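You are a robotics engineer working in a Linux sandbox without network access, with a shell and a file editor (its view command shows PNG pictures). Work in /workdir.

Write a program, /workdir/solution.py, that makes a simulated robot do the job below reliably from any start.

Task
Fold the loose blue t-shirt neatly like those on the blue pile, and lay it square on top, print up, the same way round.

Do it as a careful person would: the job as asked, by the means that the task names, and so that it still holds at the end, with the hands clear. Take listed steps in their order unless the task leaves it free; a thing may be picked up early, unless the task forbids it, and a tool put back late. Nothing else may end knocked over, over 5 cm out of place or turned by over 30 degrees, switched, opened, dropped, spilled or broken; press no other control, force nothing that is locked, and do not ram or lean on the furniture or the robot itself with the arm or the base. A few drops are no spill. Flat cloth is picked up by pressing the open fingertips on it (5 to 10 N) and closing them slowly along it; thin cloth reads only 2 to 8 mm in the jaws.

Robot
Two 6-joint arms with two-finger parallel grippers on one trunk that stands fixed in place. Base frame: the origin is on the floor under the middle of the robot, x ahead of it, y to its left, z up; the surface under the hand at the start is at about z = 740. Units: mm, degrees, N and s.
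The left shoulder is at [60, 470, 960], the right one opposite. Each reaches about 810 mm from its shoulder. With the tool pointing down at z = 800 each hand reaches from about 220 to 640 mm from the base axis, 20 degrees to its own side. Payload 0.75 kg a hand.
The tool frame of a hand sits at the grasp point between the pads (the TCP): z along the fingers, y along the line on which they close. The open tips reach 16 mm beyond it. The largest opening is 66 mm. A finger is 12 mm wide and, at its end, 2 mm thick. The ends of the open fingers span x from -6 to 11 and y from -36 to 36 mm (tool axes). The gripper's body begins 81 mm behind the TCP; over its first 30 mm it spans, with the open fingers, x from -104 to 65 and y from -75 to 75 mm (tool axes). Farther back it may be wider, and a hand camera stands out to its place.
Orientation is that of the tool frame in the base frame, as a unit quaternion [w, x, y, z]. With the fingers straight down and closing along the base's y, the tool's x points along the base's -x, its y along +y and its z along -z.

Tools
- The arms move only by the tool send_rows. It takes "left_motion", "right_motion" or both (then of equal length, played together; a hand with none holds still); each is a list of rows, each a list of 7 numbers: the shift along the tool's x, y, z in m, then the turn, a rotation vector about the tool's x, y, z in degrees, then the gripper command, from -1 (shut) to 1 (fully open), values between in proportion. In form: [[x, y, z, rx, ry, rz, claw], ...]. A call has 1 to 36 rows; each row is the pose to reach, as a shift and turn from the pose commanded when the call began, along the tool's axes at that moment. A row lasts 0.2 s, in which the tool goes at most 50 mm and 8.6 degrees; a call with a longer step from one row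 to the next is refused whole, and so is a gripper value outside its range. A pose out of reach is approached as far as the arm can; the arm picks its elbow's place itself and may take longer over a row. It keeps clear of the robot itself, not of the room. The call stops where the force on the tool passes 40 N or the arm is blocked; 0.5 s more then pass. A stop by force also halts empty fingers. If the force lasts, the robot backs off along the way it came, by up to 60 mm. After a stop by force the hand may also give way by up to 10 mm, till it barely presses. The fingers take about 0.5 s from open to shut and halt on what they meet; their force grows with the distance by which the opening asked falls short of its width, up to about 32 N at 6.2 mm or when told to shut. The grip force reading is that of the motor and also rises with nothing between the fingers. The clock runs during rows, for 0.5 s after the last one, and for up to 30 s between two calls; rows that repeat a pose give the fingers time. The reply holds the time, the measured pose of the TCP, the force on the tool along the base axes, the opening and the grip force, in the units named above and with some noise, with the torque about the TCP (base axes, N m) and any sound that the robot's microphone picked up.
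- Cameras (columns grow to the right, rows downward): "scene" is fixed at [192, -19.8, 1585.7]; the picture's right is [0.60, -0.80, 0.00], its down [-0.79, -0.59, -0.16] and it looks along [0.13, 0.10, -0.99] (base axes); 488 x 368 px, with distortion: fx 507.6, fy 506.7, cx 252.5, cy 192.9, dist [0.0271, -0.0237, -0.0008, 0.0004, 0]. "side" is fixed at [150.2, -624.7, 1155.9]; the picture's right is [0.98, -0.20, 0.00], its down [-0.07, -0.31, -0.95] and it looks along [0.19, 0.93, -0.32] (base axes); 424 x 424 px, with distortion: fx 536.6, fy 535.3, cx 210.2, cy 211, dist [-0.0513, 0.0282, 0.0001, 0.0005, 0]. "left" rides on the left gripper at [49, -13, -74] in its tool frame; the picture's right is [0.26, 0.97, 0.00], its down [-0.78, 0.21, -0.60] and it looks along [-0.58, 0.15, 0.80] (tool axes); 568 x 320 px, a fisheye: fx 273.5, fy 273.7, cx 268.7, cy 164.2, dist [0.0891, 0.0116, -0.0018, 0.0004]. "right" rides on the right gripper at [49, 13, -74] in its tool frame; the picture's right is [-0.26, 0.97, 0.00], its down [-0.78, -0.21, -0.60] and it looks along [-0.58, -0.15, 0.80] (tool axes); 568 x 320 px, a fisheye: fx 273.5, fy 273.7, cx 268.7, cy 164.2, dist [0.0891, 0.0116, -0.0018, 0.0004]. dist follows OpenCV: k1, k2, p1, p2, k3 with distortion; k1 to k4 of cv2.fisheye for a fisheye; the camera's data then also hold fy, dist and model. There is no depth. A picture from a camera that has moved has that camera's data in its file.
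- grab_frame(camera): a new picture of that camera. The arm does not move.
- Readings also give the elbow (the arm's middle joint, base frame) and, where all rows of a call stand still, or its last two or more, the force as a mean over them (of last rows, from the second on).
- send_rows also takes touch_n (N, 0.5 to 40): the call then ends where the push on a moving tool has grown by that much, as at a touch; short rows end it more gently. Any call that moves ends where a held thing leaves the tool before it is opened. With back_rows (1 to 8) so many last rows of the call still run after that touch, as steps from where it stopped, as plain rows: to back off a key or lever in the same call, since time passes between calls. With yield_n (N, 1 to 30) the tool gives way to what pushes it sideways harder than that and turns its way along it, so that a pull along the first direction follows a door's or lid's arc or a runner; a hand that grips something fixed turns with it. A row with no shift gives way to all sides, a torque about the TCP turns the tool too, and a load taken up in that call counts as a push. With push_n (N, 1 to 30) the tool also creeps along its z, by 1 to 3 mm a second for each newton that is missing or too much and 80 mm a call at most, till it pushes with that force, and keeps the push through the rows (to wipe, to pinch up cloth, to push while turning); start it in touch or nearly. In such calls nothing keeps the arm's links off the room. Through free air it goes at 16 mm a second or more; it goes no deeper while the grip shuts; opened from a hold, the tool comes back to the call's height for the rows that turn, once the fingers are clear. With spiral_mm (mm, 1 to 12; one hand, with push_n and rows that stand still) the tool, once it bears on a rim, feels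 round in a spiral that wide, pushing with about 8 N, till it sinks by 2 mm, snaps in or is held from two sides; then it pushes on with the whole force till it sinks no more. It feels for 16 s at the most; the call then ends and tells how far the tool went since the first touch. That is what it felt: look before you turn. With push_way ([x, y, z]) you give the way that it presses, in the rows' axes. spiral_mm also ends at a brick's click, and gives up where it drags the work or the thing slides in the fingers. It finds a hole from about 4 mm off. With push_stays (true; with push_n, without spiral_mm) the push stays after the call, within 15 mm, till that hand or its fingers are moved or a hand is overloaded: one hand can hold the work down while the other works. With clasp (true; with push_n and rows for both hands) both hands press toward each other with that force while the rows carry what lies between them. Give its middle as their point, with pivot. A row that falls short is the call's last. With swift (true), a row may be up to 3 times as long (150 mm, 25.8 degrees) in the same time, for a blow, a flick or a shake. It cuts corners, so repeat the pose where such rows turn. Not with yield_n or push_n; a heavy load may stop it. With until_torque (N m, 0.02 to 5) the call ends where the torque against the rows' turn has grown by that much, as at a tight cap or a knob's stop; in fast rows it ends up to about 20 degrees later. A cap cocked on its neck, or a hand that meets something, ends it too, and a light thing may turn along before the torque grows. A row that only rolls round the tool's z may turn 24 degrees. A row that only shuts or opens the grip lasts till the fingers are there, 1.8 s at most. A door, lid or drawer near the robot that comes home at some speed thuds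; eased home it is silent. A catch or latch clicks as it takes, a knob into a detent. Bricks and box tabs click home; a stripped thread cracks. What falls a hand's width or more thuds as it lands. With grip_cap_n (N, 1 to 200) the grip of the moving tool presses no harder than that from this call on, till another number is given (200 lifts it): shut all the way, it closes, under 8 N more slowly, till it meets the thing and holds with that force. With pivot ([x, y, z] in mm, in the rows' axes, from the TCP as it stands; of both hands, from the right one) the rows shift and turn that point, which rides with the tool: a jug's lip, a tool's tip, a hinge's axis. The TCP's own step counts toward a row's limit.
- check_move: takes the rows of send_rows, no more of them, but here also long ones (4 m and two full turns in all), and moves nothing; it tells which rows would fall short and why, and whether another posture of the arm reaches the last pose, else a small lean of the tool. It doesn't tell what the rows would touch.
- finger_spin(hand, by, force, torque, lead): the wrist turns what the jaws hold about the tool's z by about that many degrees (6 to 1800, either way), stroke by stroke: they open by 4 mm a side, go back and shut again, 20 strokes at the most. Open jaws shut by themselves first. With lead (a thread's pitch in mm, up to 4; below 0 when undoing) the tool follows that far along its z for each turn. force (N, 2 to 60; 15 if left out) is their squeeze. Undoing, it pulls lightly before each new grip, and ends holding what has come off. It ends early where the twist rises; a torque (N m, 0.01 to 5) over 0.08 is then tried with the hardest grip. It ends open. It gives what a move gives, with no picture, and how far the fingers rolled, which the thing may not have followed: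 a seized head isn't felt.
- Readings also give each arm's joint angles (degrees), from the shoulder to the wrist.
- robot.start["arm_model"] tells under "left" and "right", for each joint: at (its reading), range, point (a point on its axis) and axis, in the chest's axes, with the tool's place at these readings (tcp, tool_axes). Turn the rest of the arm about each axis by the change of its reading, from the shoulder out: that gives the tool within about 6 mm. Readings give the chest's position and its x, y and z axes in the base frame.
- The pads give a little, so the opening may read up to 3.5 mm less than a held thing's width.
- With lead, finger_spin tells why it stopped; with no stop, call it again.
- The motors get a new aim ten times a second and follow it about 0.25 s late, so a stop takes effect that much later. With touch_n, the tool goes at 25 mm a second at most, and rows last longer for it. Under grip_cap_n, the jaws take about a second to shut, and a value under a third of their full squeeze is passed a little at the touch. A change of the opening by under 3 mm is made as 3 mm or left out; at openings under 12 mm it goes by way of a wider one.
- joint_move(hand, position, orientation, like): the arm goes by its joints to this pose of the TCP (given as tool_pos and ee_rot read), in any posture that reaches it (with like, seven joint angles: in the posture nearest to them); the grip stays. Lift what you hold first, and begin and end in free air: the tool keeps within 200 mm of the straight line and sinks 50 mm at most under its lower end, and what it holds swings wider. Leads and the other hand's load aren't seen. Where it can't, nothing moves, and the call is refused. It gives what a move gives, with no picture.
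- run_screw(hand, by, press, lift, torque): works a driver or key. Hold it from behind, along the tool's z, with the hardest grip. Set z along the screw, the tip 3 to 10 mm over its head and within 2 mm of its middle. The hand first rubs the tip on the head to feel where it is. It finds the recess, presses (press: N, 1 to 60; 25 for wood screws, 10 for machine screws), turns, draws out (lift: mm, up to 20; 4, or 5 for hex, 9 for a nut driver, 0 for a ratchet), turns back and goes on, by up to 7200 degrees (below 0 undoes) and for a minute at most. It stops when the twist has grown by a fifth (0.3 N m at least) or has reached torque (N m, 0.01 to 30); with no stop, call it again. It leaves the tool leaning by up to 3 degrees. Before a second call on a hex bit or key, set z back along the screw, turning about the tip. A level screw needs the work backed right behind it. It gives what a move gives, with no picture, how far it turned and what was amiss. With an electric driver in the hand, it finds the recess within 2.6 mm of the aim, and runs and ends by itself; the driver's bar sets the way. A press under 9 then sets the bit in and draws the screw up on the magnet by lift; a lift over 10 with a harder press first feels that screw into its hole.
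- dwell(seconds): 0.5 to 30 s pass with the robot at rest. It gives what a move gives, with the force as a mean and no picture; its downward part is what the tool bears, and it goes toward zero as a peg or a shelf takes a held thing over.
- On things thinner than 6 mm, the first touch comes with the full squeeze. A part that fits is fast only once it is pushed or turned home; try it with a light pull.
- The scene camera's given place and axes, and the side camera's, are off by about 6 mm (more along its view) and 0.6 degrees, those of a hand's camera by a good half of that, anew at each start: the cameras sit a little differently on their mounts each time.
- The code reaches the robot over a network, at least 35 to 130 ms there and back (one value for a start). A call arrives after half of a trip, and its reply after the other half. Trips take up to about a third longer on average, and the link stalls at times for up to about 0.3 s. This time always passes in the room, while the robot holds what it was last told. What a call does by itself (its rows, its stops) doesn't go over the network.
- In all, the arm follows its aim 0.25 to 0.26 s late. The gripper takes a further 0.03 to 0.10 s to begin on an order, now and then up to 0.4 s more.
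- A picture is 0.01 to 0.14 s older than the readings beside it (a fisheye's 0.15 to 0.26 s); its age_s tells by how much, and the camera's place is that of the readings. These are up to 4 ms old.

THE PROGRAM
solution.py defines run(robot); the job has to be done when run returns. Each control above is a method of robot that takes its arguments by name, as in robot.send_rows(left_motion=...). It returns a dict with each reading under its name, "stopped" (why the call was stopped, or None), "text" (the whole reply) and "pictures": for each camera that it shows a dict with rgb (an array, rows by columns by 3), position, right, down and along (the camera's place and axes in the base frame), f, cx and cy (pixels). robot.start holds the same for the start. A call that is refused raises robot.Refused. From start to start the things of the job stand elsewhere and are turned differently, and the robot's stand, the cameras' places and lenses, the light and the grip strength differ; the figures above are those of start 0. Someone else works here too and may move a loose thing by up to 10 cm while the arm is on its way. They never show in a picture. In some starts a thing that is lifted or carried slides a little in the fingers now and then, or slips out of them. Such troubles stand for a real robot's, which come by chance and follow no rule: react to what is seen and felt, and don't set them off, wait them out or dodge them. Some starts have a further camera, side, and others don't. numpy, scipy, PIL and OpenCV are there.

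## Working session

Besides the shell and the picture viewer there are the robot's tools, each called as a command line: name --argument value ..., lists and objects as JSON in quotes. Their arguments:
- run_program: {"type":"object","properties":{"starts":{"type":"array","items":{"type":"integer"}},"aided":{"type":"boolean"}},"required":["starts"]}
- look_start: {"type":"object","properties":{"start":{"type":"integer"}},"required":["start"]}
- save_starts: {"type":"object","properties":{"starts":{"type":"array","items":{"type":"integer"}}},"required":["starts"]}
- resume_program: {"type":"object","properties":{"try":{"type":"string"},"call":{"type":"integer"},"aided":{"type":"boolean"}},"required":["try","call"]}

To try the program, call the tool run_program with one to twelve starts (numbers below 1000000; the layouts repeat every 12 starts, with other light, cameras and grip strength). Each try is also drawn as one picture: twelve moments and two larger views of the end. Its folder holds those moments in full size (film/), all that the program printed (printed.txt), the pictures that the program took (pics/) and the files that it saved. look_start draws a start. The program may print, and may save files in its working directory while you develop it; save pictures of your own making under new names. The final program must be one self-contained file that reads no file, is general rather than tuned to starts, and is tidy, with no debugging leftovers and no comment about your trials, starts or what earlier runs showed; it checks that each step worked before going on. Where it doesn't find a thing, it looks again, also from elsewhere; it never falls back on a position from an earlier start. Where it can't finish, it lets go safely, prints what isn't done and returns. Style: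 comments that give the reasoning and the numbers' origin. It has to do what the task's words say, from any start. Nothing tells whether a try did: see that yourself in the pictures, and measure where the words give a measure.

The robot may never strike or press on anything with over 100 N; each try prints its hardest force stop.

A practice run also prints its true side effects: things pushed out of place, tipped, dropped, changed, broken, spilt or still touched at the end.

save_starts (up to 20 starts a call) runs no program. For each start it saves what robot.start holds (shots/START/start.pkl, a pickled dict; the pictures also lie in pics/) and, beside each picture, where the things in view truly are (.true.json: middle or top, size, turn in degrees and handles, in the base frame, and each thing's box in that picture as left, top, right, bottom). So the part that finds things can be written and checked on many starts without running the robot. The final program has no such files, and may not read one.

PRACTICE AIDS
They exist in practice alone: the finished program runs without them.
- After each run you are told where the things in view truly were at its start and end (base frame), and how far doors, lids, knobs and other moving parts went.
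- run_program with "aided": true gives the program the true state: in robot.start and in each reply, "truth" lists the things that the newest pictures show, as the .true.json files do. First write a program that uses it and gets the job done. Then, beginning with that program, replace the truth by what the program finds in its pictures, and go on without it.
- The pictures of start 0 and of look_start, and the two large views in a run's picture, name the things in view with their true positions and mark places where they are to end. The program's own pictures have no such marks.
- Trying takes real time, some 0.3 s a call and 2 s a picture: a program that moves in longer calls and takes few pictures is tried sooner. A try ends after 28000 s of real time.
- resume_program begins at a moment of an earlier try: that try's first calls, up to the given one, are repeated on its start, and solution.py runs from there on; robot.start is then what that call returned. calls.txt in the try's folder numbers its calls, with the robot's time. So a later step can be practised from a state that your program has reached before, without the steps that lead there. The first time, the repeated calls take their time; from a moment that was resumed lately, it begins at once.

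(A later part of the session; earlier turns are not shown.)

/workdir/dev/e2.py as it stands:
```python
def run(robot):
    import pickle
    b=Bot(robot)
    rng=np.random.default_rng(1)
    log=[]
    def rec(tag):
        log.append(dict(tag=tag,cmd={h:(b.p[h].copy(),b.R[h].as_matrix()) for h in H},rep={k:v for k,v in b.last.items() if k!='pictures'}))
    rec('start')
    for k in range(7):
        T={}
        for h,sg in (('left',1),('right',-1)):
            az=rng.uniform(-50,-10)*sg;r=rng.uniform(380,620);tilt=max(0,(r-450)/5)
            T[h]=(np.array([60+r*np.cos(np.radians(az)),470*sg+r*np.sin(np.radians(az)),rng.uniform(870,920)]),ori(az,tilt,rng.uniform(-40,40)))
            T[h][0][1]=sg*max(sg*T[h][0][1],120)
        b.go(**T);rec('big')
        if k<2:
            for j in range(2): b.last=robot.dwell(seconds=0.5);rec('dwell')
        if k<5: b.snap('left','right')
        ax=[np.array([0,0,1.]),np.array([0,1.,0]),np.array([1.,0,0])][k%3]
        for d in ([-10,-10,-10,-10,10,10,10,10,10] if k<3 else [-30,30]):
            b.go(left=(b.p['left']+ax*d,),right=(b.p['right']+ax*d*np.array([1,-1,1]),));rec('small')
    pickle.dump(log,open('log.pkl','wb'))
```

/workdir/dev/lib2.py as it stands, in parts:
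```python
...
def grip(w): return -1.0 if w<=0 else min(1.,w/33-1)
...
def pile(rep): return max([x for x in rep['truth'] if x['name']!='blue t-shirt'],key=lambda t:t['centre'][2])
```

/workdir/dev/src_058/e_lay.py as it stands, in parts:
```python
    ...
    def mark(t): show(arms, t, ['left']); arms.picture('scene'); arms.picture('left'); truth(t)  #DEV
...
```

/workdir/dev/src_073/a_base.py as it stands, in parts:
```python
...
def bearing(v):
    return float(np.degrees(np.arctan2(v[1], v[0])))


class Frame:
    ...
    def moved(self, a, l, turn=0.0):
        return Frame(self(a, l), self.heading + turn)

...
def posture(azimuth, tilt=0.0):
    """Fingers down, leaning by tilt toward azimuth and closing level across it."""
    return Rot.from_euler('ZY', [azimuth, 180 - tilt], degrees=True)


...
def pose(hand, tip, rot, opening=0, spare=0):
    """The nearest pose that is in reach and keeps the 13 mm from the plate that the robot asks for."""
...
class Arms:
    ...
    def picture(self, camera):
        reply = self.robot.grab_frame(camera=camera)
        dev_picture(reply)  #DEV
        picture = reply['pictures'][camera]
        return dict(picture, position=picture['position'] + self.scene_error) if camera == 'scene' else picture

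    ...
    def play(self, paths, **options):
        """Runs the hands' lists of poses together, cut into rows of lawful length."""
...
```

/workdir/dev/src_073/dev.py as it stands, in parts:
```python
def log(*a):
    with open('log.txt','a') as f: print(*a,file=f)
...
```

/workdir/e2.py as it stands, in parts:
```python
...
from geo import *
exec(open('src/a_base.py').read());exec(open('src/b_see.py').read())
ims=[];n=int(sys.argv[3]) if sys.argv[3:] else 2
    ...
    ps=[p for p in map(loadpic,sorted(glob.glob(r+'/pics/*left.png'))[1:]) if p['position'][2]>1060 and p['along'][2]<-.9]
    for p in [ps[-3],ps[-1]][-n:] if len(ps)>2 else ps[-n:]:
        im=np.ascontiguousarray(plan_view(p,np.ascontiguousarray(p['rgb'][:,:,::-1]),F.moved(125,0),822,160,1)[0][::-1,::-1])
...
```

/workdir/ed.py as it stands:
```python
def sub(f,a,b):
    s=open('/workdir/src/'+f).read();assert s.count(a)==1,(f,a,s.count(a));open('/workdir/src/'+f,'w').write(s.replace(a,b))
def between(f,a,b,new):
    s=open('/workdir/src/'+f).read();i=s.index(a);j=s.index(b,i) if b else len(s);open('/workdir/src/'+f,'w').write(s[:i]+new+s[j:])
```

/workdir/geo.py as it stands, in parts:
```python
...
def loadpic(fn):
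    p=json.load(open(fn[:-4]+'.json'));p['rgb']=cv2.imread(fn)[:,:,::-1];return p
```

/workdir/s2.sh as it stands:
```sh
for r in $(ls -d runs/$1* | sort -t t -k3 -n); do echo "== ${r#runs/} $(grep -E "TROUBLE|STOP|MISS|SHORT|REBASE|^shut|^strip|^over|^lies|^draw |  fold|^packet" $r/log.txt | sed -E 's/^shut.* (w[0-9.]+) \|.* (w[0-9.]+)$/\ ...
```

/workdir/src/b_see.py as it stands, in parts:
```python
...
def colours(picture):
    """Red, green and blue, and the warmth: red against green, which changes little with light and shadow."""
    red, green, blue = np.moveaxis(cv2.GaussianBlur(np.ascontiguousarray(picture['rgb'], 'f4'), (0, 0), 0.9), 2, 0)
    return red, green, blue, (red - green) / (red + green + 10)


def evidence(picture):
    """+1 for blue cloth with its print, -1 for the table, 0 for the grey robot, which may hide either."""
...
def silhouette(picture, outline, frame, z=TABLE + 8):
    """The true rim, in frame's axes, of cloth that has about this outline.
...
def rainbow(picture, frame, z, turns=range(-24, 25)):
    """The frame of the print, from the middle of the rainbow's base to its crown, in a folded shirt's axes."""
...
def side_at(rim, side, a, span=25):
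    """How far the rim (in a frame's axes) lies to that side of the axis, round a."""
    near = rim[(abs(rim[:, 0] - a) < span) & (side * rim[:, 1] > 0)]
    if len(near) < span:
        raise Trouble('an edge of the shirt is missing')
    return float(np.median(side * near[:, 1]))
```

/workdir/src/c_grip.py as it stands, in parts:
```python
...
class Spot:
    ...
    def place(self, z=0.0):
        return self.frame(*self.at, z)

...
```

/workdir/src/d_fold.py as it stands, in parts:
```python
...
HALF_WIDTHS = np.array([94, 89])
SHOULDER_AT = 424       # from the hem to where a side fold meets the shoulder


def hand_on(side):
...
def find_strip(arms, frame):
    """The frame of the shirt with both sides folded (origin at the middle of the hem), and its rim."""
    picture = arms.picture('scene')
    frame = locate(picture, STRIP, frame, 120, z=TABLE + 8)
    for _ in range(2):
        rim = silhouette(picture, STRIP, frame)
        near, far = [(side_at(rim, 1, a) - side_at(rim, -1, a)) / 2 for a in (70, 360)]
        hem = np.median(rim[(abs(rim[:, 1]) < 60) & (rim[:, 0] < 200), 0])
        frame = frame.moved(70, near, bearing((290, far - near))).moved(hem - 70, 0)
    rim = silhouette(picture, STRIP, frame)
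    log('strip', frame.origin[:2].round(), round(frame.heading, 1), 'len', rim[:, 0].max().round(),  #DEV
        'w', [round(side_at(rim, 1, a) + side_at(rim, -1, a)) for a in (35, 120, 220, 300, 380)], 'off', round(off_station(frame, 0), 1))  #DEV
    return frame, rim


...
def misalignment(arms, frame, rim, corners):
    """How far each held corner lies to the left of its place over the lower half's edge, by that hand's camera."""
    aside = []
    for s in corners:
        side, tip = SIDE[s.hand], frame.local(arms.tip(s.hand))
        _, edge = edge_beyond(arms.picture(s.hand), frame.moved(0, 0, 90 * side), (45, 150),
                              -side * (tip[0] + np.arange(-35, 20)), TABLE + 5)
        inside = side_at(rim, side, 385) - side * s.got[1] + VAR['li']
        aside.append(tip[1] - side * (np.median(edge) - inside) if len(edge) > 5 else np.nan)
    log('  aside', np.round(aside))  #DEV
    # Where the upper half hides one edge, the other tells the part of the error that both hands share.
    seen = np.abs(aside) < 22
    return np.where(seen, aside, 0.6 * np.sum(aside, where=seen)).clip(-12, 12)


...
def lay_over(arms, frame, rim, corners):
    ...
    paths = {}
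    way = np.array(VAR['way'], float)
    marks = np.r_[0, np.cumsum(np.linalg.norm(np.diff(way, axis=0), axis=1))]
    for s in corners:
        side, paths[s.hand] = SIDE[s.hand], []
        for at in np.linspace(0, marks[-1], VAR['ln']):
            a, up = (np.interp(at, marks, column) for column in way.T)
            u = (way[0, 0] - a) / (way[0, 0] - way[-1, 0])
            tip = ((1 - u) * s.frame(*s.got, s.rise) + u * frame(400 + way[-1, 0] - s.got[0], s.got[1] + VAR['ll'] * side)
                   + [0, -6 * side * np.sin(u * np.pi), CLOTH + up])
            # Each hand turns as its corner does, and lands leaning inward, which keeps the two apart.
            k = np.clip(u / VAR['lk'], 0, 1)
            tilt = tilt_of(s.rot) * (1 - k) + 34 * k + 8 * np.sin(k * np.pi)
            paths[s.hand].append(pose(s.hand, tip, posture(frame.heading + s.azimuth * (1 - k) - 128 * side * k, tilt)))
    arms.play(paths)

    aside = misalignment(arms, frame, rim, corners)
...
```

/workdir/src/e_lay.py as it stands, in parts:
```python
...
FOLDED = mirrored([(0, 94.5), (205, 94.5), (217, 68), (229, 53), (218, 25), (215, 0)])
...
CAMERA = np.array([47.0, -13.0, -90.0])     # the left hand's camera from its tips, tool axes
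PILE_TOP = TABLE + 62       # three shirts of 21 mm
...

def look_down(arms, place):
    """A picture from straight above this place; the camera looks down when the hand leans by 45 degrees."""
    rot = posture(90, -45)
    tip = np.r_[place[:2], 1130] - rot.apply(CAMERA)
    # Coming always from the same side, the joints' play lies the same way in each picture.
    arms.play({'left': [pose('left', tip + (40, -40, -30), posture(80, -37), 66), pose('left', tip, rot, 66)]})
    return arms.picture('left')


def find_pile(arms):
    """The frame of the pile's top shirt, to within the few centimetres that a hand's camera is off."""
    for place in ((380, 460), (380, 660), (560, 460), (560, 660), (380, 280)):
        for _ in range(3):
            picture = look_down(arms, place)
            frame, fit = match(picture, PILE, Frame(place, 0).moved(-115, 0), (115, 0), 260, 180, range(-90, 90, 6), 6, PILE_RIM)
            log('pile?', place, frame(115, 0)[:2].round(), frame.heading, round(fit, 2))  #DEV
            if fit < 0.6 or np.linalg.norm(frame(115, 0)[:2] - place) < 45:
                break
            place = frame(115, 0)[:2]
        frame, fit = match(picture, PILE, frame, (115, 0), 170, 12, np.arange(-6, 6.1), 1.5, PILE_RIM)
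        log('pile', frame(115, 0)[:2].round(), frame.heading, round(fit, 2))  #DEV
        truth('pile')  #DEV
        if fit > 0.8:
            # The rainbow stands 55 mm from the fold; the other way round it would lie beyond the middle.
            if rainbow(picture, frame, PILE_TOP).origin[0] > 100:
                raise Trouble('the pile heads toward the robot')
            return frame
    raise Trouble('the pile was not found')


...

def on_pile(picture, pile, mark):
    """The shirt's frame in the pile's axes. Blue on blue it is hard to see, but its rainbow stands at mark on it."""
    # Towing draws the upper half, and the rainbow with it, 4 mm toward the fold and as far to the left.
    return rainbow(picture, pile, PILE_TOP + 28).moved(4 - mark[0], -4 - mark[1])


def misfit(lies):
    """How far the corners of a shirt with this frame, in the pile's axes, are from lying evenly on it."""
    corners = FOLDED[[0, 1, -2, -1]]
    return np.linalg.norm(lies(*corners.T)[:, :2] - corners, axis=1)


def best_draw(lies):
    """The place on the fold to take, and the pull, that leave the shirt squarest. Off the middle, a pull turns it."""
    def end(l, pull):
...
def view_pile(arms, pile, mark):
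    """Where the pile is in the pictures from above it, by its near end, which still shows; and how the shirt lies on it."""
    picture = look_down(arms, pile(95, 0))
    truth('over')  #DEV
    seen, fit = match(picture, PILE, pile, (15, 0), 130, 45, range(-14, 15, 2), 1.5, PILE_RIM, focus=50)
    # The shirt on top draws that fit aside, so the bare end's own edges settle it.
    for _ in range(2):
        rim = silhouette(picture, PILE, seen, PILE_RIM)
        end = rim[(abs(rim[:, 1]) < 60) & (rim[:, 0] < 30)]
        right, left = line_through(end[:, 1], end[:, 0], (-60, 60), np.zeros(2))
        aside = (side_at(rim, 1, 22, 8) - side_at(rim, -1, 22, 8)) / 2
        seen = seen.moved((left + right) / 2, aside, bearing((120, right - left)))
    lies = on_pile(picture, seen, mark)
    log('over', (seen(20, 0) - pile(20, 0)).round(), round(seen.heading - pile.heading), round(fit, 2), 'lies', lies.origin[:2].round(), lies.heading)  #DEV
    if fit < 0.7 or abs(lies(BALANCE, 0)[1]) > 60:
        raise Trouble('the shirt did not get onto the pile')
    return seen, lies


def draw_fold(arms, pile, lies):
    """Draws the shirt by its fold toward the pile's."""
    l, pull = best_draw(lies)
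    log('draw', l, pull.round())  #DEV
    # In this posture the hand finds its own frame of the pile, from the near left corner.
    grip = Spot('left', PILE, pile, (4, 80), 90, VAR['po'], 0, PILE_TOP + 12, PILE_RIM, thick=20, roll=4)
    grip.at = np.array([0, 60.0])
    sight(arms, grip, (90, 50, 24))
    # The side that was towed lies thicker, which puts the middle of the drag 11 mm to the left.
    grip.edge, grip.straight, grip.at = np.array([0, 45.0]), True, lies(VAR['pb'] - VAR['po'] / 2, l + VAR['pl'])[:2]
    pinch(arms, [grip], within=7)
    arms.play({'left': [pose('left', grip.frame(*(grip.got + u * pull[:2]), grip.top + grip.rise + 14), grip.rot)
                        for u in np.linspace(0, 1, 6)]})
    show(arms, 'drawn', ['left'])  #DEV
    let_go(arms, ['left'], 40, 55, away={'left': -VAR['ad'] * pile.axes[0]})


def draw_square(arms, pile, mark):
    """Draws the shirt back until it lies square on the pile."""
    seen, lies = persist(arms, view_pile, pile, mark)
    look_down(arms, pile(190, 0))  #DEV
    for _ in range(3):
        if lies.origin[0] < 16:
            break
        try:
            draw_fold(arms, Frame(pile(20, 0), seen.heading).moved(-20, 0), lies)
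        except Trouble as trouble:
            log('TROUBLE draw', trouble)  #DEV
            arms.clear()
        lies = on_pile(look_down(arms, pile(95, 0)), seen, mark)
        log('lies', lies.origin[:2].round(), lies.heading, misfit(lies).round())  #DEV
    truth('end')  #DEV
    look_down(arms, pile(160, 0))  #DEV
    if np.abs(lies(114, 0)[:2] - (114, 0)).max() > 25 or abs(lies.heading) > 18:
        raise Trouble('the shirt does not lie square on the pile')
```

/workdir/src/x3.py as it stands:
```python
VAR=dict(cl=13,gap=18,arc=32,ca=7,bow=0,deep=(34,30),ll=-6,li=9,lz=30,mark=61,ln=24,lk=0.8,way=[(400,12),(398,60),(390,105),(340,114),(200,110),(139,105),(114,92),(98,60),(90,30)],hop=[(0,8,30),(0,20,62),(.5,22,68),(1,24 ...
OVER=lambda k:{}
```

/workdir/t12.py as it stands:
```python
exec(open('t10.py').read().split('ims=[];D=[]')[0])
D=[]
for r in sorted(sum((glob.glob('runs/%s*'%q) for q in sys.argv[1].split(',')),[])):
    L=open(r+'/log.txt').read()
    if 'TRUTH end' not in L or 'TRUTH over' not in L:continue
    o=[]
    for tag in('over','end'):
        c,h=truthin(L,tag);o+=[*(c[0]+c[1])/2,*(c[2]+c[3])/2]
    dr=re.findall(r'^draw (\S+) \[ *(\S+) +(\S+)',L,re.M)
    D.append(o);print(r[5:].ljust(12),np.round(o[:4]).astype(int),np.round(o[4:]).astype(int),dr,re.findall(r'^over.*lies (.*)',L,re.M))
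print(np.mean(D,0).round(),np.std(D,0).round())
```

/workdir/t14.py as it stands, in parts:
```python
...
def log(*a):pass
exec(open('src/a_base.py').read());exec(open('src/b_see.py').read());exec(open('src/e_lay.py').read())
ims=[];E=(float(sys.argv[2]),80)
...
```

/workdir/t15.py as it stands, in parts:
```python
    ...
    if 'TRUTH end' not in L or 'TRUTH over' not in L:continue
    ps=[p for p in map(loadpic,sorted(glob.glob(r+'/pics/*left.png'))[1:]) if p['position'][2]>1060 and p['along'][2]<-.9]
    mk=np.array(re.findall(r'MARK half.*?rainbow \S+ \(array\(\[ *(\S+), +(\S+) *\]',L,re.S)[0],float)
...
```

```bash
cd /workdir && cat > h4.py <<'EOF'
# lateral offset of the upper half (neck) against the lower (hem middle), + = upper to the packet's left; and far width
import glob,numpy as np,re,sys,ast
D=[]
for r in sorted(sum((glob.glob('runs/%s*'%q) for q in sys.argv[1].split(',')),[])):
    L=open(r+'/log.txt').read();o=[];w=[];e=[]
    if 'TRUTH end' not in L:continue
    for tag in('half','round','over','end'):
        T=ast.literal_eval(re.findall(r'TRUTH %s (.*)'%tag,L)[-1]);c=np.array(T['corners'],float)[:,:2];n=np.array(T['neck'][:2],float);h=np.mean(T['own_corners'][:2],0)[:2]
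        c=c[np.argsort(np.linalg.norm(c-n,axis=1))];ax=c[:2].mean(0)-c[2:].mean(0);ax/=np.linalg.norm(ax);la=np.array([-ax[1],ax[0]])
        o.append((n-h)@la);w.append(abs((c[0]-c[1])@la));e.append((n-h)@ax)
    D.append(o+w+e);print(r[5:].ljust(12),np.round(o).astype(int),np.round(w).astype(int),np.round(e).astype(int),re.findall(r'aside (.*)',L))
print(np.mean(D,0).round(),np.std(D,0).round())
EOF
python h4.py 072,073,074
```

```text
072_start24  [-10 -11   3   1] [157 164 178 170] [32 31 14 27] ['[ 33. -28.]']
072_start27  [-11 -10  -2 -12] [181 180 181 187] [17 15 15  4] ['[ 2. -2.]']
072_start29  [-23 -22   4 -12] [186 196 170 191] [18 19 16 14] ['[ 11. -39.]']
072_start33  [28 28 32 26] [191 192 205 202] [13 13 12  8] ['[3. 2.]']
072_start34  [-1 -1  7  5] [175 182 189 182] [13 18 14  7] ['[ 3. -1.]']
073_start34  [-3 -3 11 15] [186 191 186 204] [18 17 16 13] ['[3. 3.]']
073_start36  [ -8 -11  -1  -6] [189 206 186 192] [51 54 20 47] ['[ 2. 15.]']
073_start37  [ -7 -10  15  15] [187 193 179 187] [42 43 23 43] ['[ 5. -9.]']
073_start38  [-8 -9  5  5] [186 192 197 195] [22 22 16 18] ['[-14.  12.]']
073_start40  [ 5  5 15 13] [189 190 193 190] [16 14 14  5] ['[10.  8.]']
073_start41  [-2 -5  9  2] [188 192 203 195] [16 16 12  9] ['[1. 6.]']
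074_start39  [ 3  3 31 23] [187 179 183 199] [15 14 27 13] ['[12.  8.]']
074_start43  [-15 -15   6  -4] [190 192 187 187] [ 9 11 11  2] ['[  4. -17.]']
074_start44  [-10 -14   6   4] [185 184 188 195] [20 18  9 10] ['[nan  0.]']
074_start45  [ 6  7 30 22] [187 189 195 207] [18 18 15 12] ['[ 1. -4.]']
074_start52  [-5 -4  8  8] [195 198 186 198] [20 17 10 13] ['[-1. -2.]']
074_start54  [-10 -13   6   0] [184 192 196 187] [20 18 10  5] ['[-5. -9.]']
[ -4.  -5.  11.   6. 185. 189. 188. 192.  21.  21.  15.  15.] [11. 11. 10. 11.  8.  9.  9.  9. 10. 11.  5. 13.]
```

```bash
cd /workdir && cat > /tmp/e.py <<'EOF'
from ed import *
open('src/b_see.py','a').write('''

def centred(frame, rim, stations):
    """frame, moved onto the line midway between the rim's sides at these two distances along it."""
    near, far = [(side_at(rim, 1, a) - side_at(rim, -1, a)) / 2 for a in stations]
    return frame.moved(stations[0], near, bearing((stations[1] - stations[0], far - near))).moved(-stations[0], 0)
''')
sub('d_fold.py','''        near, far = [(side_at(rim, 1, a) - side_at(rim, -1, a)) / 2 for a in (70, 360)]
        hem = np.median(rim[(abs(rim[:, 1]) < 60) & (rim[:, 0] < 200), 0])
        frame = frame.moved(70, near, bearing((290, far - near))).moved(hem - 70, 0)
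''','''        frame = centred(frame, rim, (70, 360)).moved(np.median(rim[(abs(rim[:, 1]) < 60) & (rim[:, 0] < 200), 0]), 0)
''')
sub('d_fold.py','''        aside.append(tip[1] - side''','''        aside.append(tip[1] - LEAD - side''')
sub('d_fold.py',"s.got[1] + VAR['ll'] * side)","s.got[1] + LEAD + VAR['ll'] * side)")
sub('d_fold.py','''meets the shoulder
''','''meets the shoulder
LEAD = 7        # the tow onto the pile shifts the upper half on the lower, so it is laid this far to the left
''')
between('e_lay.py','def look_down','def find_pile','''def look_down(arms, place, heading=0):
    """A picture from straight above this place; the camera looks down when the hand leans by 45 degrees.

    It looks between the open fingers, which leave 300 mm free along the heading.
    """
    rot = posture(90 + heading, -45)
    tip = np.r_[place[:2], 1130] - rot.apply(CAMERA)
    # Coming always from the same side, the joints' play lies the same way in each picture.
    arms.play({'left': [pose('left', tip + (40, -40, -30), posture(80 + heading, -37), 66), pose('left', tip, rot, 66)]})
    return arms.picture('left')


''')
between('e_lay.py','''def on_pile''','''def misfit''','''def on_pile(picture, pile, mark):
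    """The shirt's frame in the pile's axes.

    Blue on blue its fold is hard to see, but its rainbow stands at mark on it, and its sides show against the table.
    """
    # Towing draws the upper half, and the rainbow with it, 4 mm toward the fold and 8 mm to the left.
    lies = rainbow(picture, pile, PILE_TOP + 28).moved(4 - mark[0], -8 - mark[1])
    rim = silhouette(picture, FOLDED, pile.moved(*lies.origin[:2], lies.heading), PILE_TOP + 10)
    log('  print', lies.origin[:2].round(), lies.heading, [[side_at(rim, k, a) for k in (1, -1)] for a in (30, 135)])  #DEV
    # The towed side lies higher, and so looks 4 mm wider than it is.
    return centred(lies, rim, (30, 135)).moved(0, -2)


''')
sub('e_lay.py','''    picture = look_down(arms, pile(95, 0))
''','''    picture = look_down(arms, pile(150, 0), pile.heading)
''')
sub('e_lay.py','on_pile(look_down(arms, pile(95, 0)), seen, mark)','on_pile(look_down(arms, pile(150, 0), pile.heading), seen, mark)')
sub('e_lay.py','''    look_down(arms, pile(190, 0))  #DEV
''','')
sub('e_lay.py','''    look_down(arms, pile(160, 0))  #DEV
''','')
sub('e_lay.py',"log('lies', lies.origin[:2].round(), lies.heading,","log('lies', lies.origin[:2].round(), round(lies.heading),")
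sub('e_lay.py',"'lies', lies.origin[:2].round(), lies.heading)  #DEV\n    if fit","'lies', lies.origin[:2].round(), round(lies.heading))  #DEV\n    if fit")
sub('e_lay.py','''    arms.play({'left': [pose('left', grip.frame(*(grip.got + u * pull[:2]),''','''    # Shutting the jaws has drawn the fold 8 mm already.
    arms.play({'left': [pose('left', grip.frame(*(grip.got + u * (pull[:2] + (8, 0))),''')
sub('x3.py','mark=61','mark=63')
sub('x3.py','pl=7','pl=6')
EOF
python /tmp/e.py && sed -i 's/\[ps\[-3\],ps\[-1\]\]\[-n:\] if len(ps)>2 else ps\[-n:\]/[ps[-2],ps[-1]][-n:]/' e2.py && python mk.py x3 && grep -n "SHORT" runs/074_start52/log.txt | cut -c1-300; grep -B3 -A3 "^drawn" runs/074_start52/log.txt | cut -c1-200
```

```text
131:SHORT ["left hand out of reach, approached as far as the arm can: row 6 (row 6: the arm would meet the robot's body; short by 4.0 mm and 0.0 degrees)"] {'left': (array([227., 492., 813.]), np.float64(0.0))}
133:SHORT ["left hand out of reach, approached as far as the arm can: row 3 (row 3: the arm would meet the robot's body; short by 6.0 mm and 0.0 degrees)"] {'left': (array([205., 496., 868.]), np.float64(0.0))}
134:SHORT ["left hand out of reach, approached as far as the arm can: row 1 (row 1: the arm would meet the robot's body; short by 23.0 mm and 0.0 degrees)"] {'left': (array([205., 496., 868.]), np.float64(0.0))}
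135:SHORT ["left hand out of reach, approached as far as the arm can: row 1 (row 1: the arm would meet the robot's body; short by 27.0 mm and 0.0 degrees)"] {'left': (array([205., 496., 868.]), np.float64(0.0))}
136:SHORT ["left hand out of reach, approached as far as the arm can: row 1 (row 1: the arm would meet the robot's body; short by 35.0 mm and 0.0 degrees)"] {'left': (array([205., 496., 868.]), np.float64(0.0))}
  miss left [-2.  1.]
shut t 177.9 | l [290. 475. 796.] e[15. -7.  7.] F[ 5. -3. 19.] w3.9
SHORT ["left hand out of reach, approached as far as the arm can: row 6 (row 6: the arm would meet the robot's body; short by 4.0 mm and 0.0 degrees)"] {'left': (array([227., 492., 813.]), np.float64(
drawn t 179.7 | l [227. 492. 813.] e[ 8. -5.  0.] F[ 8.  0. -3.] w3.5
SHORT ["left hand out of reach, approached as far as the arm can: row 3 (row 3: the arm would meet the robot's body; short by 6.0 mm and 0.0 degrees)"] {'left': (array([205., 496., 868.]), np.float64(
SHORT ["left hand out of reach, approached as far as the arm can: row 1 (row 1: the arm would meet the robot's body; short by 23.0 mm and 0.0 degrees)"] {'left': (array([205., 496., 868.]), np.float64
SHORT ["left hand out of reach, approached as far as the arm can: row 1 (row 1: the arm would meet the robot's body; short by 27.0 mm and 0.0 degrees)"] {'left': (array([205., 496., 868.]), np.float64
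```

run_program --starts '[46,47,49,50,53,56,57,72]' --aided true

```text
start 46: the program ran to its end; ended at 182 s after 132 calls; force stops 0; side effects: none; picture: runs/075_start46/film.png
truly, at the start (base frame, mm): blue t-shirt middle [460.0, 68.0, 742.0], its own corners (two of the hem, then the upper outer ends) [[231.0, -102.0, 742.0], [226.0, 231.0, 742.0], [569.0, 321.0, 742.0], [579.0, -183.0, 743.0]], the middle of its top edge [663.0, 71.0, 742.0], 100% lying open; folded blue t-shirt middle [371.0, 412.0, 792.0], turned -70.0 degrees; folded blue t-shirt middle [382.0, 411.0, 771.0], turned -68.0 degrees; folded blue t-shirt middle [374.0, 416.0, 750.0], turned -71.0 degrees
truly, at the end (base frame, mm): blue t-shirt middle [346.0, 416.0, 815.0], its own corners (two of the hem, then the upper outer ends) [[390.0, 529.0, 808.0], [457.0, 411.0, 808.0], [361.0, 436.0, 820.0], [357.0, 439.0, 807.0]], the middle of its top edge [439.0, 462.0, 811.0], 28% lying open; folded blue t-shirt middle [365.0, 422.0, 792.0], turned -62.0 degrees; folded blue t-shirt middle [382.0, 412.0, 771.0], turned -68.0 degrees; folded blue t-shirt middle [374.0, 416.0, 750.0], turned -71.0 degrees

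start 47: the program ran to its end; ended at 188 s after 121 calls; force stops 0; side effects: none; picture: runs/075_start47/film.png
truly, at the start (base frame, mm): blue t-shirt middle [437.0, 20.0, 742.0], its own corners (two of the hem, then the upper outer ends) [[199.0, -137.0, 742.0], [213.0, 196.0, 742.0], [563.0, 267.0, 743.0], [541.0, -237.0, 743.0]], the middle of its top edge [640.0, 11.0, 742.0], 100% lying open; folded blue t-shirt middle [344.0, 496.0, 792.0], turned -64.0 degrees; folded blue t-shirt middle [354.0, 495.0, 771.0], turned -63.0 degrees
truly, at the end (base frame, mm): blue t-shirt middle [334.0, 504.0, 814.0], its own corners (two of the hem, then the upper outer ends) [[389.0, 608.0, 809.0], [449.0, 484.0, 808.0], [361.0, 541.0, 811.0], [368.0, 499.0, 807.0]], the middle of its top edge [431.0, 553.0, 812.0], 28% lying open; folded blue t-shirt middle [341.0, 504.0, 792.0], turned -61.0 degrees; folded blue t-shirt middle [354.0, 495.0, 771.0], turned -63.0 degrees; folded blue t-shirt middle [346.0, 497.0, 750.0], turned -66.0 degrees

start 49: the program ran to its end; ended at 179 s after 128 calls; force stops 0; side effects: none; picture: runs/075_start49/film.png
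truly, at the start (base frame, mm): blue t-shirt middle [432.0, 63.0, 742.0], its own corners (two of the hem, then the upper outer ends) [[191.0, -89.0, 742.0], [211.0, 243.0, 742.0], [562.0, 308.0, 743.0], [532.0, -195.0, 743.0]], the middle of its top edge [635.0, 51.0, 742.0], 100% lying open; folded blue t-shirt middle [373.0, 536.0, 792.0], turned -116.0 degrees; folded blue t-shirt middle [379.0, 533.0, 771.0], turned -115.0 degrees; folded blue t-shirt middle [376.0, 541.0, 750.0], turned -117.0 degrees
truly, at the end (base frame, mm): blue t-shirt middle [379.0, 549.0, 815.0], its own corners (two of the hem, then the upper outer ends) [[481.0, 579.0, 810.0], [448.0, 463.0, 808.0], [426.0, 560.0, 814.0], [384.0, 538.0, 807.0]], the middle of its top edge [483.0, 519.0, 806.0], 28% lying open; folded blue t-shirt middle [378.0, 549.0, 792.0], turned -109.0 degrees; folded blue t-shirt middle [380.0, 533.0, 771.0], turned -115.0 degrees; folded blue t-shirt middle [376.0, 541.0, 750.0], turned -117.0 degrees

start 50: the program ran to its end; ended at 210 s after 144 calls; force stops 0; side effects: none; picture: runs/075_start50/film.png
truly, at the start (base frame, mm): blue t-shirt middle [458.0, 93.0, 742.0], its own corners (two of the hem, then the upper outer ends) [[243.0, -95.0, 742.0], [212.0, 237.0, 742.0], [549.0, 355.0, 743.0], [596.0, -148.0, 743.0]], the middle of its top edge [660.0, 112.0, 742.0], 100% lying open; folded blue t-shirt middle [398.0, 500.0, 792.0], turned -115.0 degrees
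truly, at the end (base frame, mm): blue t-shirt middle [393.0, 514.0, 815.0], its own corners (two of the hem, then the upper outer ends) [[495.0, 558.0, 809.0], [466.0, 423.0, 808.0], [429.0, 533.0, 820.0], [385.0, 529.0, 808.0]], the middle of its top edge [498.0, 478.0, 804.0], 27% lying open; folded blue t-shirt middle [401.0, 507.0, 792.0], turned -110.0 degrees; folded blue t-shirt middle [405.0, 496.0, 771.0], turned -113.0 degrees; folded blue t-shirt middle [401.0, 505.0, 750.0], turned -116.0 degrees

start 53: the program ran to its end; ended at 177 s after 120 calls; force stops 0; side effects: none; picture: runs/075_start53/film.png
truly, at the start (base frame, mm): blue t-shirt middle [446.0, -66.0, 742.0], its own corners (two of the hem, then the upper outer ends) [[228.0, -250.0, 742.0], [202.0, 82.0, 742.0], [541.0, 194.0, 743.0], [580.0, -308.0, 743.0]], the middle of its top edge [648.0, -50.0, 742.0], 100% lying open; folded blue t-shirt middle [395.0, 393.0, 792.0], turned -90.0 degrees; folded blue t-shirt middle [407.0, 392.0, 771.0], turned -89.0 degrees; folded blue t-shirt middle [399.0, 396.0, 750.0], turned -92.0 degrees
truly, at the end (base frame, mm): blue t-shirt middle [383.0, 401.0, 815.0], its own corners (two of the hem, then the upper outer ends) [[469.0, 488.0, 808.0], [477.0, 336.0, 808.0], [405.0, 398.0, 807.0], [425.0, 383.0, 818.0]], the middle of its top edge [490.0, 409.0, 816.0], 28% lying open; folded blue t-shirt middle [394.0, 407.0, 792.0], turned -85.0 degrees; folded blue t-shirt middle [408.0, 393.0, 771.0], turned -89.0 degrees; folded blue t-shirt middle [399.0, 396.0, 750.0], turned -91.0 degrees

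start 56: the program ran to its end; ended at 188 s after 135 calls; force stops 2, the hardest at 40 N; side effects: none; picture: runs/075_start56/film.png
truly, at the start (base frame, mm): blue t-shirt middle [428.0, -39.0, 742.0], its own corners (two of the hem, then the upper outer ends) [[206.0, -217.0, 742.0], [188.0, 115.0, 742.0], [530.0, 219.0, 743.0], [556.0, -285.0, 743.0]], the middle of its top edge [631.0, -28.0, 742.0], 100% lying open; folded blue t-shirt middle [408.0, 385.0, 792.0], turned -68.0 degrees; folded blue t-shirt middle [419.0, 384.0, 771.0], turned -67.0 degrees; folded blue t-shirt middle [411.0, 389.0, 750.0], turned -70.0 degrees
truly, at the end (base frame, mm): blue t-shirt middle [397.0, 403.0, 814.0], its own corners (two of the hem, then the upper outer ends) [[444.0, 511.0, 808.0], [511.0, 384.0, 808.0], [419.0, 390.0, 807.0], [445.0, 394.0, 823.0]], the middle of its top edge [492.0, 453.0, 809.0], 28% lying open; folded blue t-shirt middle [404.0, 395.0, 792.0], turned -62.0 degrees; folded blue t-shirt middle [418.0, 384.0, 771.0], turned -67.0 degrees; folded blue t-shirt middle [411.0, 389.0, 750.0], turned -70.0 degrees

start 57: the program ran to its end; ended at 181 s after 123 calls; force stops 0; side effects: none; picture: runs/075_start57/film.png
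truly, at the start (base frame, mm): blue t-shirt middle [451.0, 53.0, 742.0], its own corners (two of the hem, then the upper outer ends) [[223.0, -119.0, 742.0], [216.0, 214.0, 742.0], [560.0, 308.0, 743.0], [572.0, -197.0, 742.0]], the middle of its top edge [654.0, 57.0, 742.0], 100% lying open; folded blue t-shirt middle [388.0, 442.0, 792.0], turned -79.0 degrees; folded blue t-shirt middle [400.0, 447.0, 771.0], turned -77.0 degrees; folded blue t-shirt middle [393.0, 452.0, 750.0], turned -80.0 degrees
truly, at the end (base frame, mm): blue t-shirt middle [378.0, 445.0, 815.0], its own corners (two of the hem, then the upper outer ends) [[442.0, 543.0, 808.0], [483.0, 392.0, 808.0], [416.0, 481.0, 815.0], [404.0, 450.0, 807.0]], the middle of its top edge [487.0, 467.0, 806.0], 28% lying open; folded blue t-shirt middle [386.0, 453.0, 792.0], turned -75.0 degrees; folded blue t-shirt middle [400.0, 448.0, 771.0], turned -77.0 degrees; folded blue t-shirt middle [393.0, 452.0, 750.0], turned -80.0 degrees

start 72: the program ran to its end; ended at 178 s after 135 calls; force stops 0; side effects: none; picture: runs/075_start72/film.png
truly, at the start (base frame, mm): blue t-shirt middle [457.0, -1.0, 742.0], its own corners (two of the hem, then the upper outer ends) [[304.0, -242.0, 742.0], [180.0, 67.0, 742.0], [469.0, 276.0, 743.0], [657.0, -192.0, 743.0]], the middle of its top edge [645.0, 75.0, 742.0], 100% lying open; folded blue t-shirt middle [363.0, 419.0, 792.0], turned -88.0 degrees; folded blue t-shirt middle [376.0, 420.0, 771.0], turned -87.0 degrees; folded blue t-shirt middle [369.0, 423.0, 750.0], turned -90.0 degrees
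truly, at the end (base frame, mm): blue t-shirt middle [356.0, 434.0, 815.0], its own corners (two of the hem, then the upper outer ends) [[440.0, 496.0, 816.0], [462.0, 381.0, 808.0], [393.0, 473.0, 819.0], [363.0, 440.0, 807.0]], the middle of its top edge [465.0, 447.0, 809.0], 27% lying open; folded blue t-shirt middle [363.0, 429.0, 792.0], turned -85.0 degrees; folded blue t-shirt middle [376.0, 420.0, 771.0], turned -87.0 degrees; folded blue t-shirt middle [369.0, 423.0, 750.0], turned -90.0 degrees
```

```bash
cd /workdir && sh s2.sh 075; python t12.py 075; python h4.py 075; python e2.py 075 6; grep -h "  print" runs/075*/log.txt
```

```text
== 075_start46 w2.6;w2.4;W[187, 188, 187, 182, 183] ;w2.6;W[186, 188, 187, 184, 185] ;w3.5,w3.2;f242,243 h 44;f222,220 h 63;P[227 212];P[226 212];w4.5;P[220 216];w9.4;over [75 -4] 7;draw -10 [-76 0 0];w4.2;lies [-17 -1] 3 [22 25 16 11];
== 075_start47 w3.4;w2.2;W[184, 183, 184, 181, 185] ;w2.5;W[178, 186, 186, 183, 184] ;w3.4,w2.5;f241,243 h 40;f218,220 h 63;P[229 212];P[229 212];w3.7;P[226 210];w9.6;over [50 14] -2;draw -15 [-50 -12 0];SHORT ["left hand out of reach, approached as far as the arm can: row 8 (row 8: the arm would meet the robot's body; short by 6.0 ;w3.7;lies [-4 2] 0 [4 5 4 4];
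== 075_start49 w3.6;w2.9;W[186, 182, 179, 181, 186] ;w2.3;W[176, 182, 182, 184, 185] ;w2.7,w2.7;f242,241 h 39;f220,219 h 62;P[229 211];P[221 214];w3.9;P[224 206];w10.3;over [46 -3] -7;draw 35 [-50 6 0];w6.2;lies [ 1 -9] 1 [9 6 7 9];
== 075_start50 w2.2;w2.9;W[184, 186, 185, 179, 182] ;w2.2;W[182, 188, 189, 182, 181] ;w3.5;W[184, 189, 188, 182, 180] ;w3.8;W[181, 187, 187, 182, 180] ;w2.7,w3.4;f241,240 h 39;f215,216 h 64;P[232 209];P[234 207];w3.5;P[231 204];w11.0;over [51 0] -1;draw 5 [-51 0 0];w3.5;lies [-1 -9] 4 [11 8 6 10];
== 075_start53 w2.5;w2.5;W[186, 187, 186, 185, 191] ;w3.9;W[184, 187, 189, 187, 190] ;w3.4,w2.0;f239,243 h 40;f217,221 h 63;P[233 209];P[233 209];w3.4;P[225 211];w9.5;over [59 -5] -2;draw 10 [-59 6 0];w3.6;lies [-3 -6] 2 [9 6 1 6];
== 075_start56 STOPPED stopped in row 1 (right hand): the force on the tool passed its limit at 40 N (the readings are from after the stop); the ;STOP in shut;w2.4;w3.6;W[180, 179, 180, 180, 185] ;w3.9;W[174, 180, 180, 182, 184] ;w3.6,w2.1;f240,241 h 40;f216,217 h 64;P[232 207];P[232 207];w3.6;P[235 210];STOPPED stopped in row 1 (left hand): the force on the tool passed its limit at 40 N (the readings are from after the stop); the c;STOP in shut;w9.3;over [ 49 -11] 5;draw 5 [-49 12 0];w3.6;lies [ -3 -25] 12 [35 32 23 28];
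== 075_start57 w3.2;w3.5;W[182, 182, 183, 184, 189] ;w2.6;W[180, 183, 184, 185, 187] ;w3.5,w3.2;f237,236 h 42;f216,218 h 66;P[235 212];P[234 212];w3.8;P[219 209];w9.3;over [49 5] 2;draw -15 [-49 -6 0];w4.2;lies [-10 -3] 1 [12 12 8 9];
== 075_start72 w3.1;w2.2;W[186, 188, 187, 182, 182] ;w2.0;W[186, 188, 189, 183, 181] ;w2.7,w3.6;f241,244 h 46;f226,227 h 63;P[230 203];P[231 203];w2.9;P[224 205];w10.9;over [58 11] -8;draw 10 [-59 -6 0];w3.6;lies [-4 -1] 0 [4 4 4 4];
075_start46  [ 76  -7 263   3] [ -1  -2 193   8] [('-10', '-76.', '0.')] ['[75. -4.] 7']
075_start47  [ 60  13 251   2] [  9   5 207   4] [('-15', '-50.', '-12.')] ['[50. 14.] -2']
075_start49  [ 58   2 254 -16] [ 16   0 213   2] [('35', '-50.', '6.')] ['[46. -3.] -7']
075_start50  [ 58   4 257  -1] [  6  -4 202  11] [('5', '-51.', '0.')] ['[51.  0.] -1']
075_start53  [ 62  -6 250  -6] [  5  -8 197  -1] [('10', '-59.', '6.')] ['[59. -5.] -2']
075_start56  [ 71 -10 258  15] [ 17   5 208  14] [('5', '-49.', '12.')] ['[ 49. -11.] 5']
075_start57  [ 59   2 252   2] [  6  -4 202  -8] [('-15', '-49.', '-6.')] ['[49.  5.] 2']
075_start72  [ 66  17 257 -17] [ 10   0 204   8] [('10', '-59.', '-6.')] ['[58. 11.] -8']
[ 64.   2. 255.  -2.   9.  -1. 203.   5.] [ 6.  9.  4. 10.  6.  4.  6.  7.]
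075_start46  [-22 -25 -17 -15] [193 200 201 194] [17 18  9  9] ['[-9.  2.]']
075_start47  [-12 -13   4   0] [199 205 194 197] [18 19 12 14] ['[-6.  2.]']
075_start49  [-15 -16   3   4] [196 206 184 193] [18 18 15 18] ['[-4. -6.]']
075_start50  [-25 -26  -5  -7] [192 197 170 179] [27 24 21 20] ['[-12.  nan]']
075_start53  [-25 -28  -9  -5] [189 206 207 203] [24 21 15 16] ['[-1.  0.]']
075_start56  [-18 -25  -1  -3] [184 209 201 196] [27 23 11 15] ['[-12.   2.]']
075_start57  [-12 -16  -3  -6] [180 190 203 193] [30 29 18 24] ['[11. nan]']
075_start72  [-19 -21   4   7] [203 202 174 185] [19 18 13 15] ['[-10.  nan]']
[-19. -21.  -3.  -3. 192. 202. 192. 192.  22.  21.  14.  16.] [ 5.  5.  7.  6.  7.  6. 13.  7.  5.  4.  4.  4.]
075_start46 drag [-1. 12.] 8 corners [[-5, -89], [3, 85], [195, -89], [192, 105]] yaw -3 hem [[187, 83], [191, -53]] neck [199.   1.] top 845
075_start47 drag [1. 8.] 3 corners [[3, -86], [16, 96], [204, -94], [209, 103]] yaw -4 hem [[207, 68], [199, -70]] neck [217.  -1.] top 842
075_start49 drag [ 0. 14.] 7 corners [[18, -92], [14, 93], [220, -95], [207, 98]] yaw 1 hem [[202, 62], [209, -59]] neck [224.   6.] top 839
075_start50 drag [0. 8.] 5 corners [[11, -95], [2, 87], [214, -78], [191, 100]] yaw 3 hem [[185, 80], [204, -57]] neck [216.   6.] top 841
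075_start53 drag [ 0. 14.] 5 corners [[8, -99], [1, 83], [203, -102], [192, 101]] yaw 2 hem [[196, 74], [191, -78]] neck [210.  -6.] top 842
075_start56 drag [ 1. 11.] 6 corners [[22, -84], [11, 93], [213, -84], [203, 111]] yaw 4 hem [[204, 84], [204, -60]] neck [219.  10.] top 841
075_start57 drag [ 1. 11.] 4 corners [[4, -94], [7, 85], [198, -104], [206, 88]] yaw -1 hem [[192, 72], [192, -84]] neck [216. -13.] top 842
075_start72 drag [ 1. 10.] 3 corners [[18, -89], [2, 89], [213, -84], [196, 100]] yaw 5 hem [[197, 60], [209, -56]] neck [218.   9.] top 842
  print [75. -3.] 1.0 [[105.0, 97.0], [122.0, 93.5]]
  print [-17.   1.] -6.0 [[104.5, 94.0], [131.0, 86.0]]
  print [50. 13.] -4.0 [[105.0, 96.0], [115.0, 98.0]]
  print [-4.  3.] -3.0 [[100.0, 93.5], [113.0, 95.0]]
  print [ 45. -11.] -6.0 [[105.0, 86.0], [108.0, 93.0]]
  print [  2. -21.] 4.0 [[106.0, 80.5], [108.0, 95.0]]
  print [50. -2.] -4.0 [[102.0, 90.0], [112.0, 89.0]]
  print [ -0. -19.] 3.0 [[105.0, 81.0], [112.0, 86.0]]
  print [59. -3.] -5.0 [[101.0, 97.0], [113.0, 97.0]]
  print [ -3. -13.] 2.0 [[104.5, 87.0], [111.0, 95.0]]
  print [ 50. -16.] 3.0 [[100.5, 85.0], [114.0, 92.0]]
  print [ -5. -18.] 16.0 [[62.0, 76.0], [91.0, 119.5]]
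  print [49.  1.] -1.0 [[106.0, 91.0], [119.0, 94.0]]
  print [-10.  -4.] -5.0 [[100.5, 89.0], [120.0, 86.0]]
  print [58. 11.] -11.0 [[102.0, 95.0], [114.0, 95.0]]
  print [ -3. -16.] 3.0 [[112.0, 81.0], [110.0, 89.5]]
```

View /workdir/m.png

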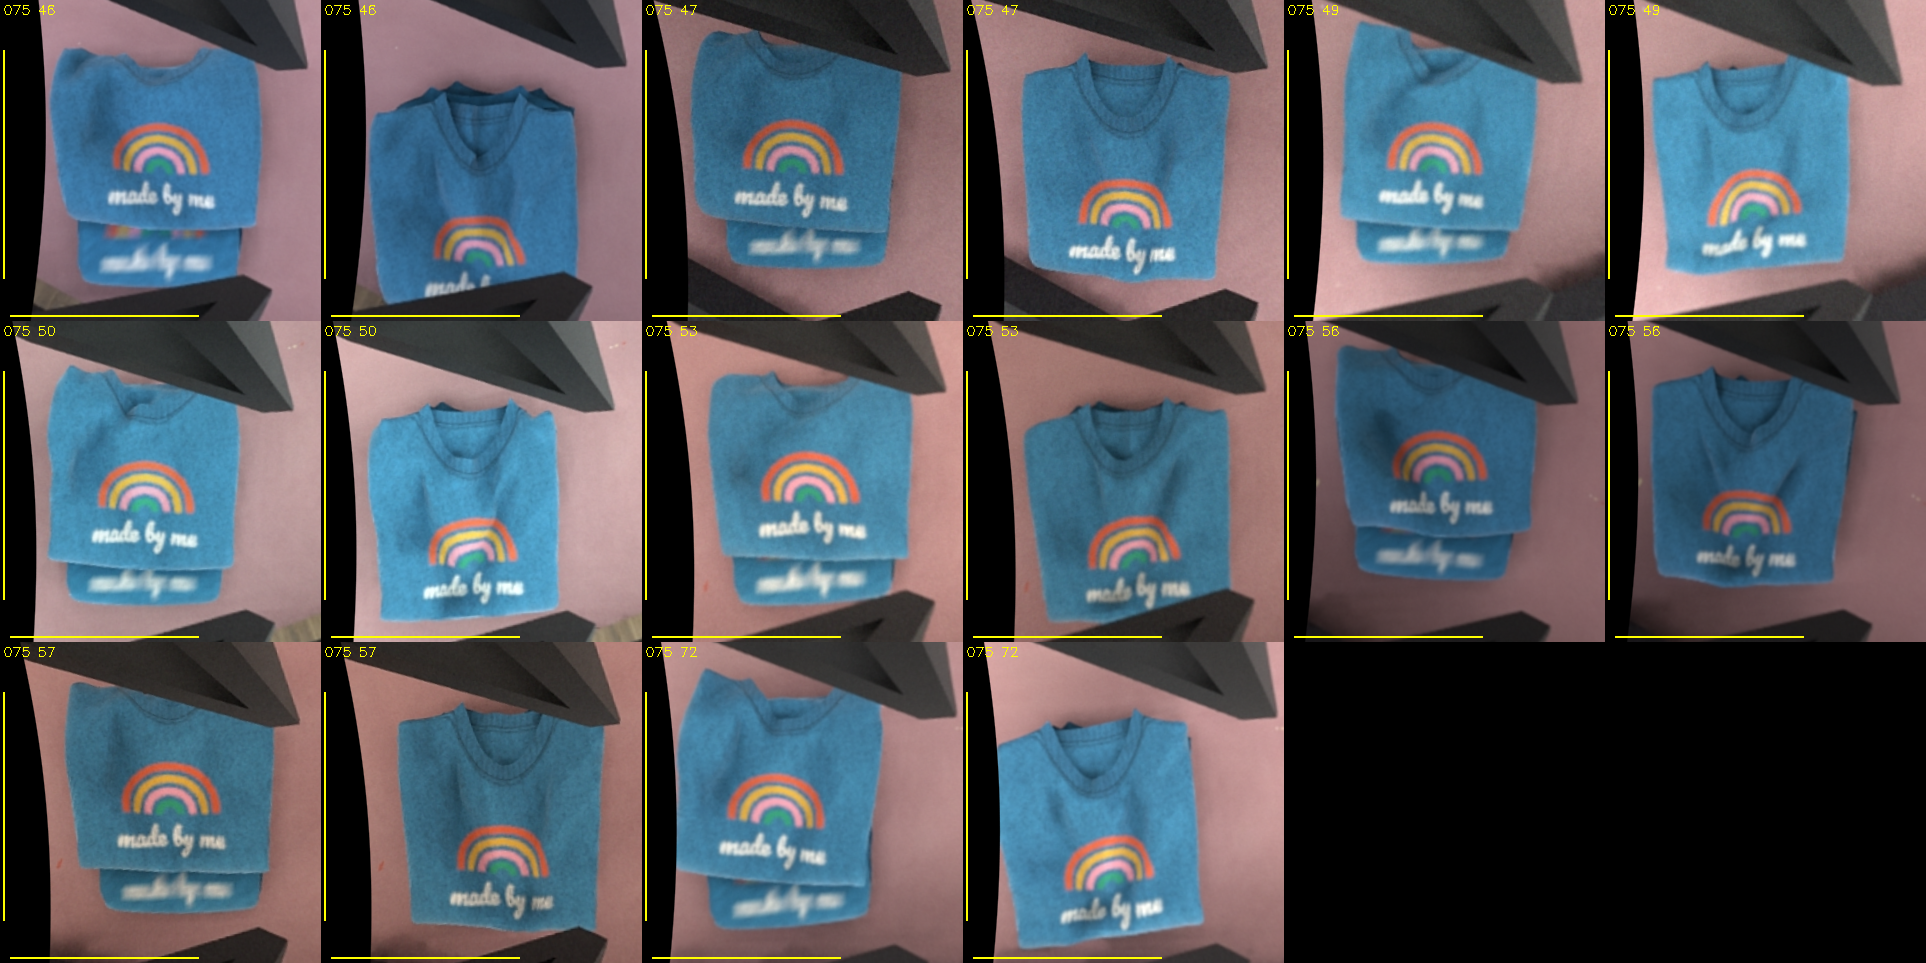

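```bash
cd /workdir && grep -B4 -A3 "^STOPPED" runs/075_start56/log.txt | cut -c1-330; cat > t16.py <<'EOF'
import glob,cv2,numpy as np,re,sys,ast
from geo import *
def log(*a):pass
exec(open('src/a_base.py').read());exec(open('src/b_see.py').read())
ims=[]
for f in sorted(glob.glob(sys.argv[1]+'/pics/*left.png'))[-int(sys.argv[2]):]:
    p=loadpic(f);ev=evidence(p);w=colours(p)[3]
    ims.append(np.hstack([p['rgb'][:,:,::-1],np.repeat((ev*127+127).astype('u1')[...,None],3,2),cv2.applyColorMap(((w+.4)*400).clip(0,255).astype('u1'),cv2.COLORMAP_JET)]))
cv2.imwrite('m.png',np.vstack(ims[:1]+ims[-1:]))
EOF
python t16.py runs/075_start56 4
```

```text
  look right [-14. -17.] -2 1.0 lag [0. 4. 3.] tilt 0.0 az -28.0 rise 0
down t 8.1 | r [ 520. -279.  731.] e[ 1.  3. 10.] F[-9. -4. 16.] w34.8
  look right [4. 0.] -2 1.0 lag [ 1.  3. 10.] tilt 0.0 az -28.0 rise -4
  miss right [5. 2.]
STOPPED stopped in row 1 (right hand): the force on the tool passed its limit at 40 N (the readings are from after the stop); the commanded pose is now the measured one time_s: 9.0 ; left_tool_pos: [299.0, 538.0, 1006.9] ; left_ee_rot: [0.002, 0.422, 0.907, -0.009] ; left_contact_force: [0.2, -1.9, 0.8] ; left_torque: [0.05, 0.1
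STOP in shut
  look right [-12.  -9.] -2 0.97 lag [ 0. -1.  6.] tilt 0.0 az -28.0 rise -4
down t 13.9 | r [ 512. -283.  727.] e[ 3.  1. 13.] F[-5. -2. 15.] w35.1
--
  look left [5. 4.] -6 1.0 lag [ 1. -2.  7.] tilt 0.0 az 0.0 rise 0
  look left [-1.  1.] -4 0.99 lag [ 2. -2.  4.] tilt 0.0 az 0.0 rise 0
down t 145.6 | l [432. 149. 731.] e[ 1. -2. 11.] F[-6.  4. 18.] w66.0
  miss left [ 2. -1.]
STOPPED stopped in row 1 (left hand): the force on the tool passed its limit at 40 N (the readings are from after the stop); the commanded pose is now the measured one time_s: 146.7 ; left_tool_pos: [437.9, 145.2, 757.2] ; left_ee_rot: [0.009, -0.284, 0.958, -0.036] ; left_contact_force: [7.9, -7.1, -0.6] ; left_torque: [-0.31, 
STOP in shut
  look left [-1.  1.] -4 0.95 lag [0. 2. 7.] tilt 0.0 az 0.0 rise -2
down t 152.2 | l [433. 146. 729.] e[ 2.  2. 13.] F[-6.  5. 18.] w66.0
```

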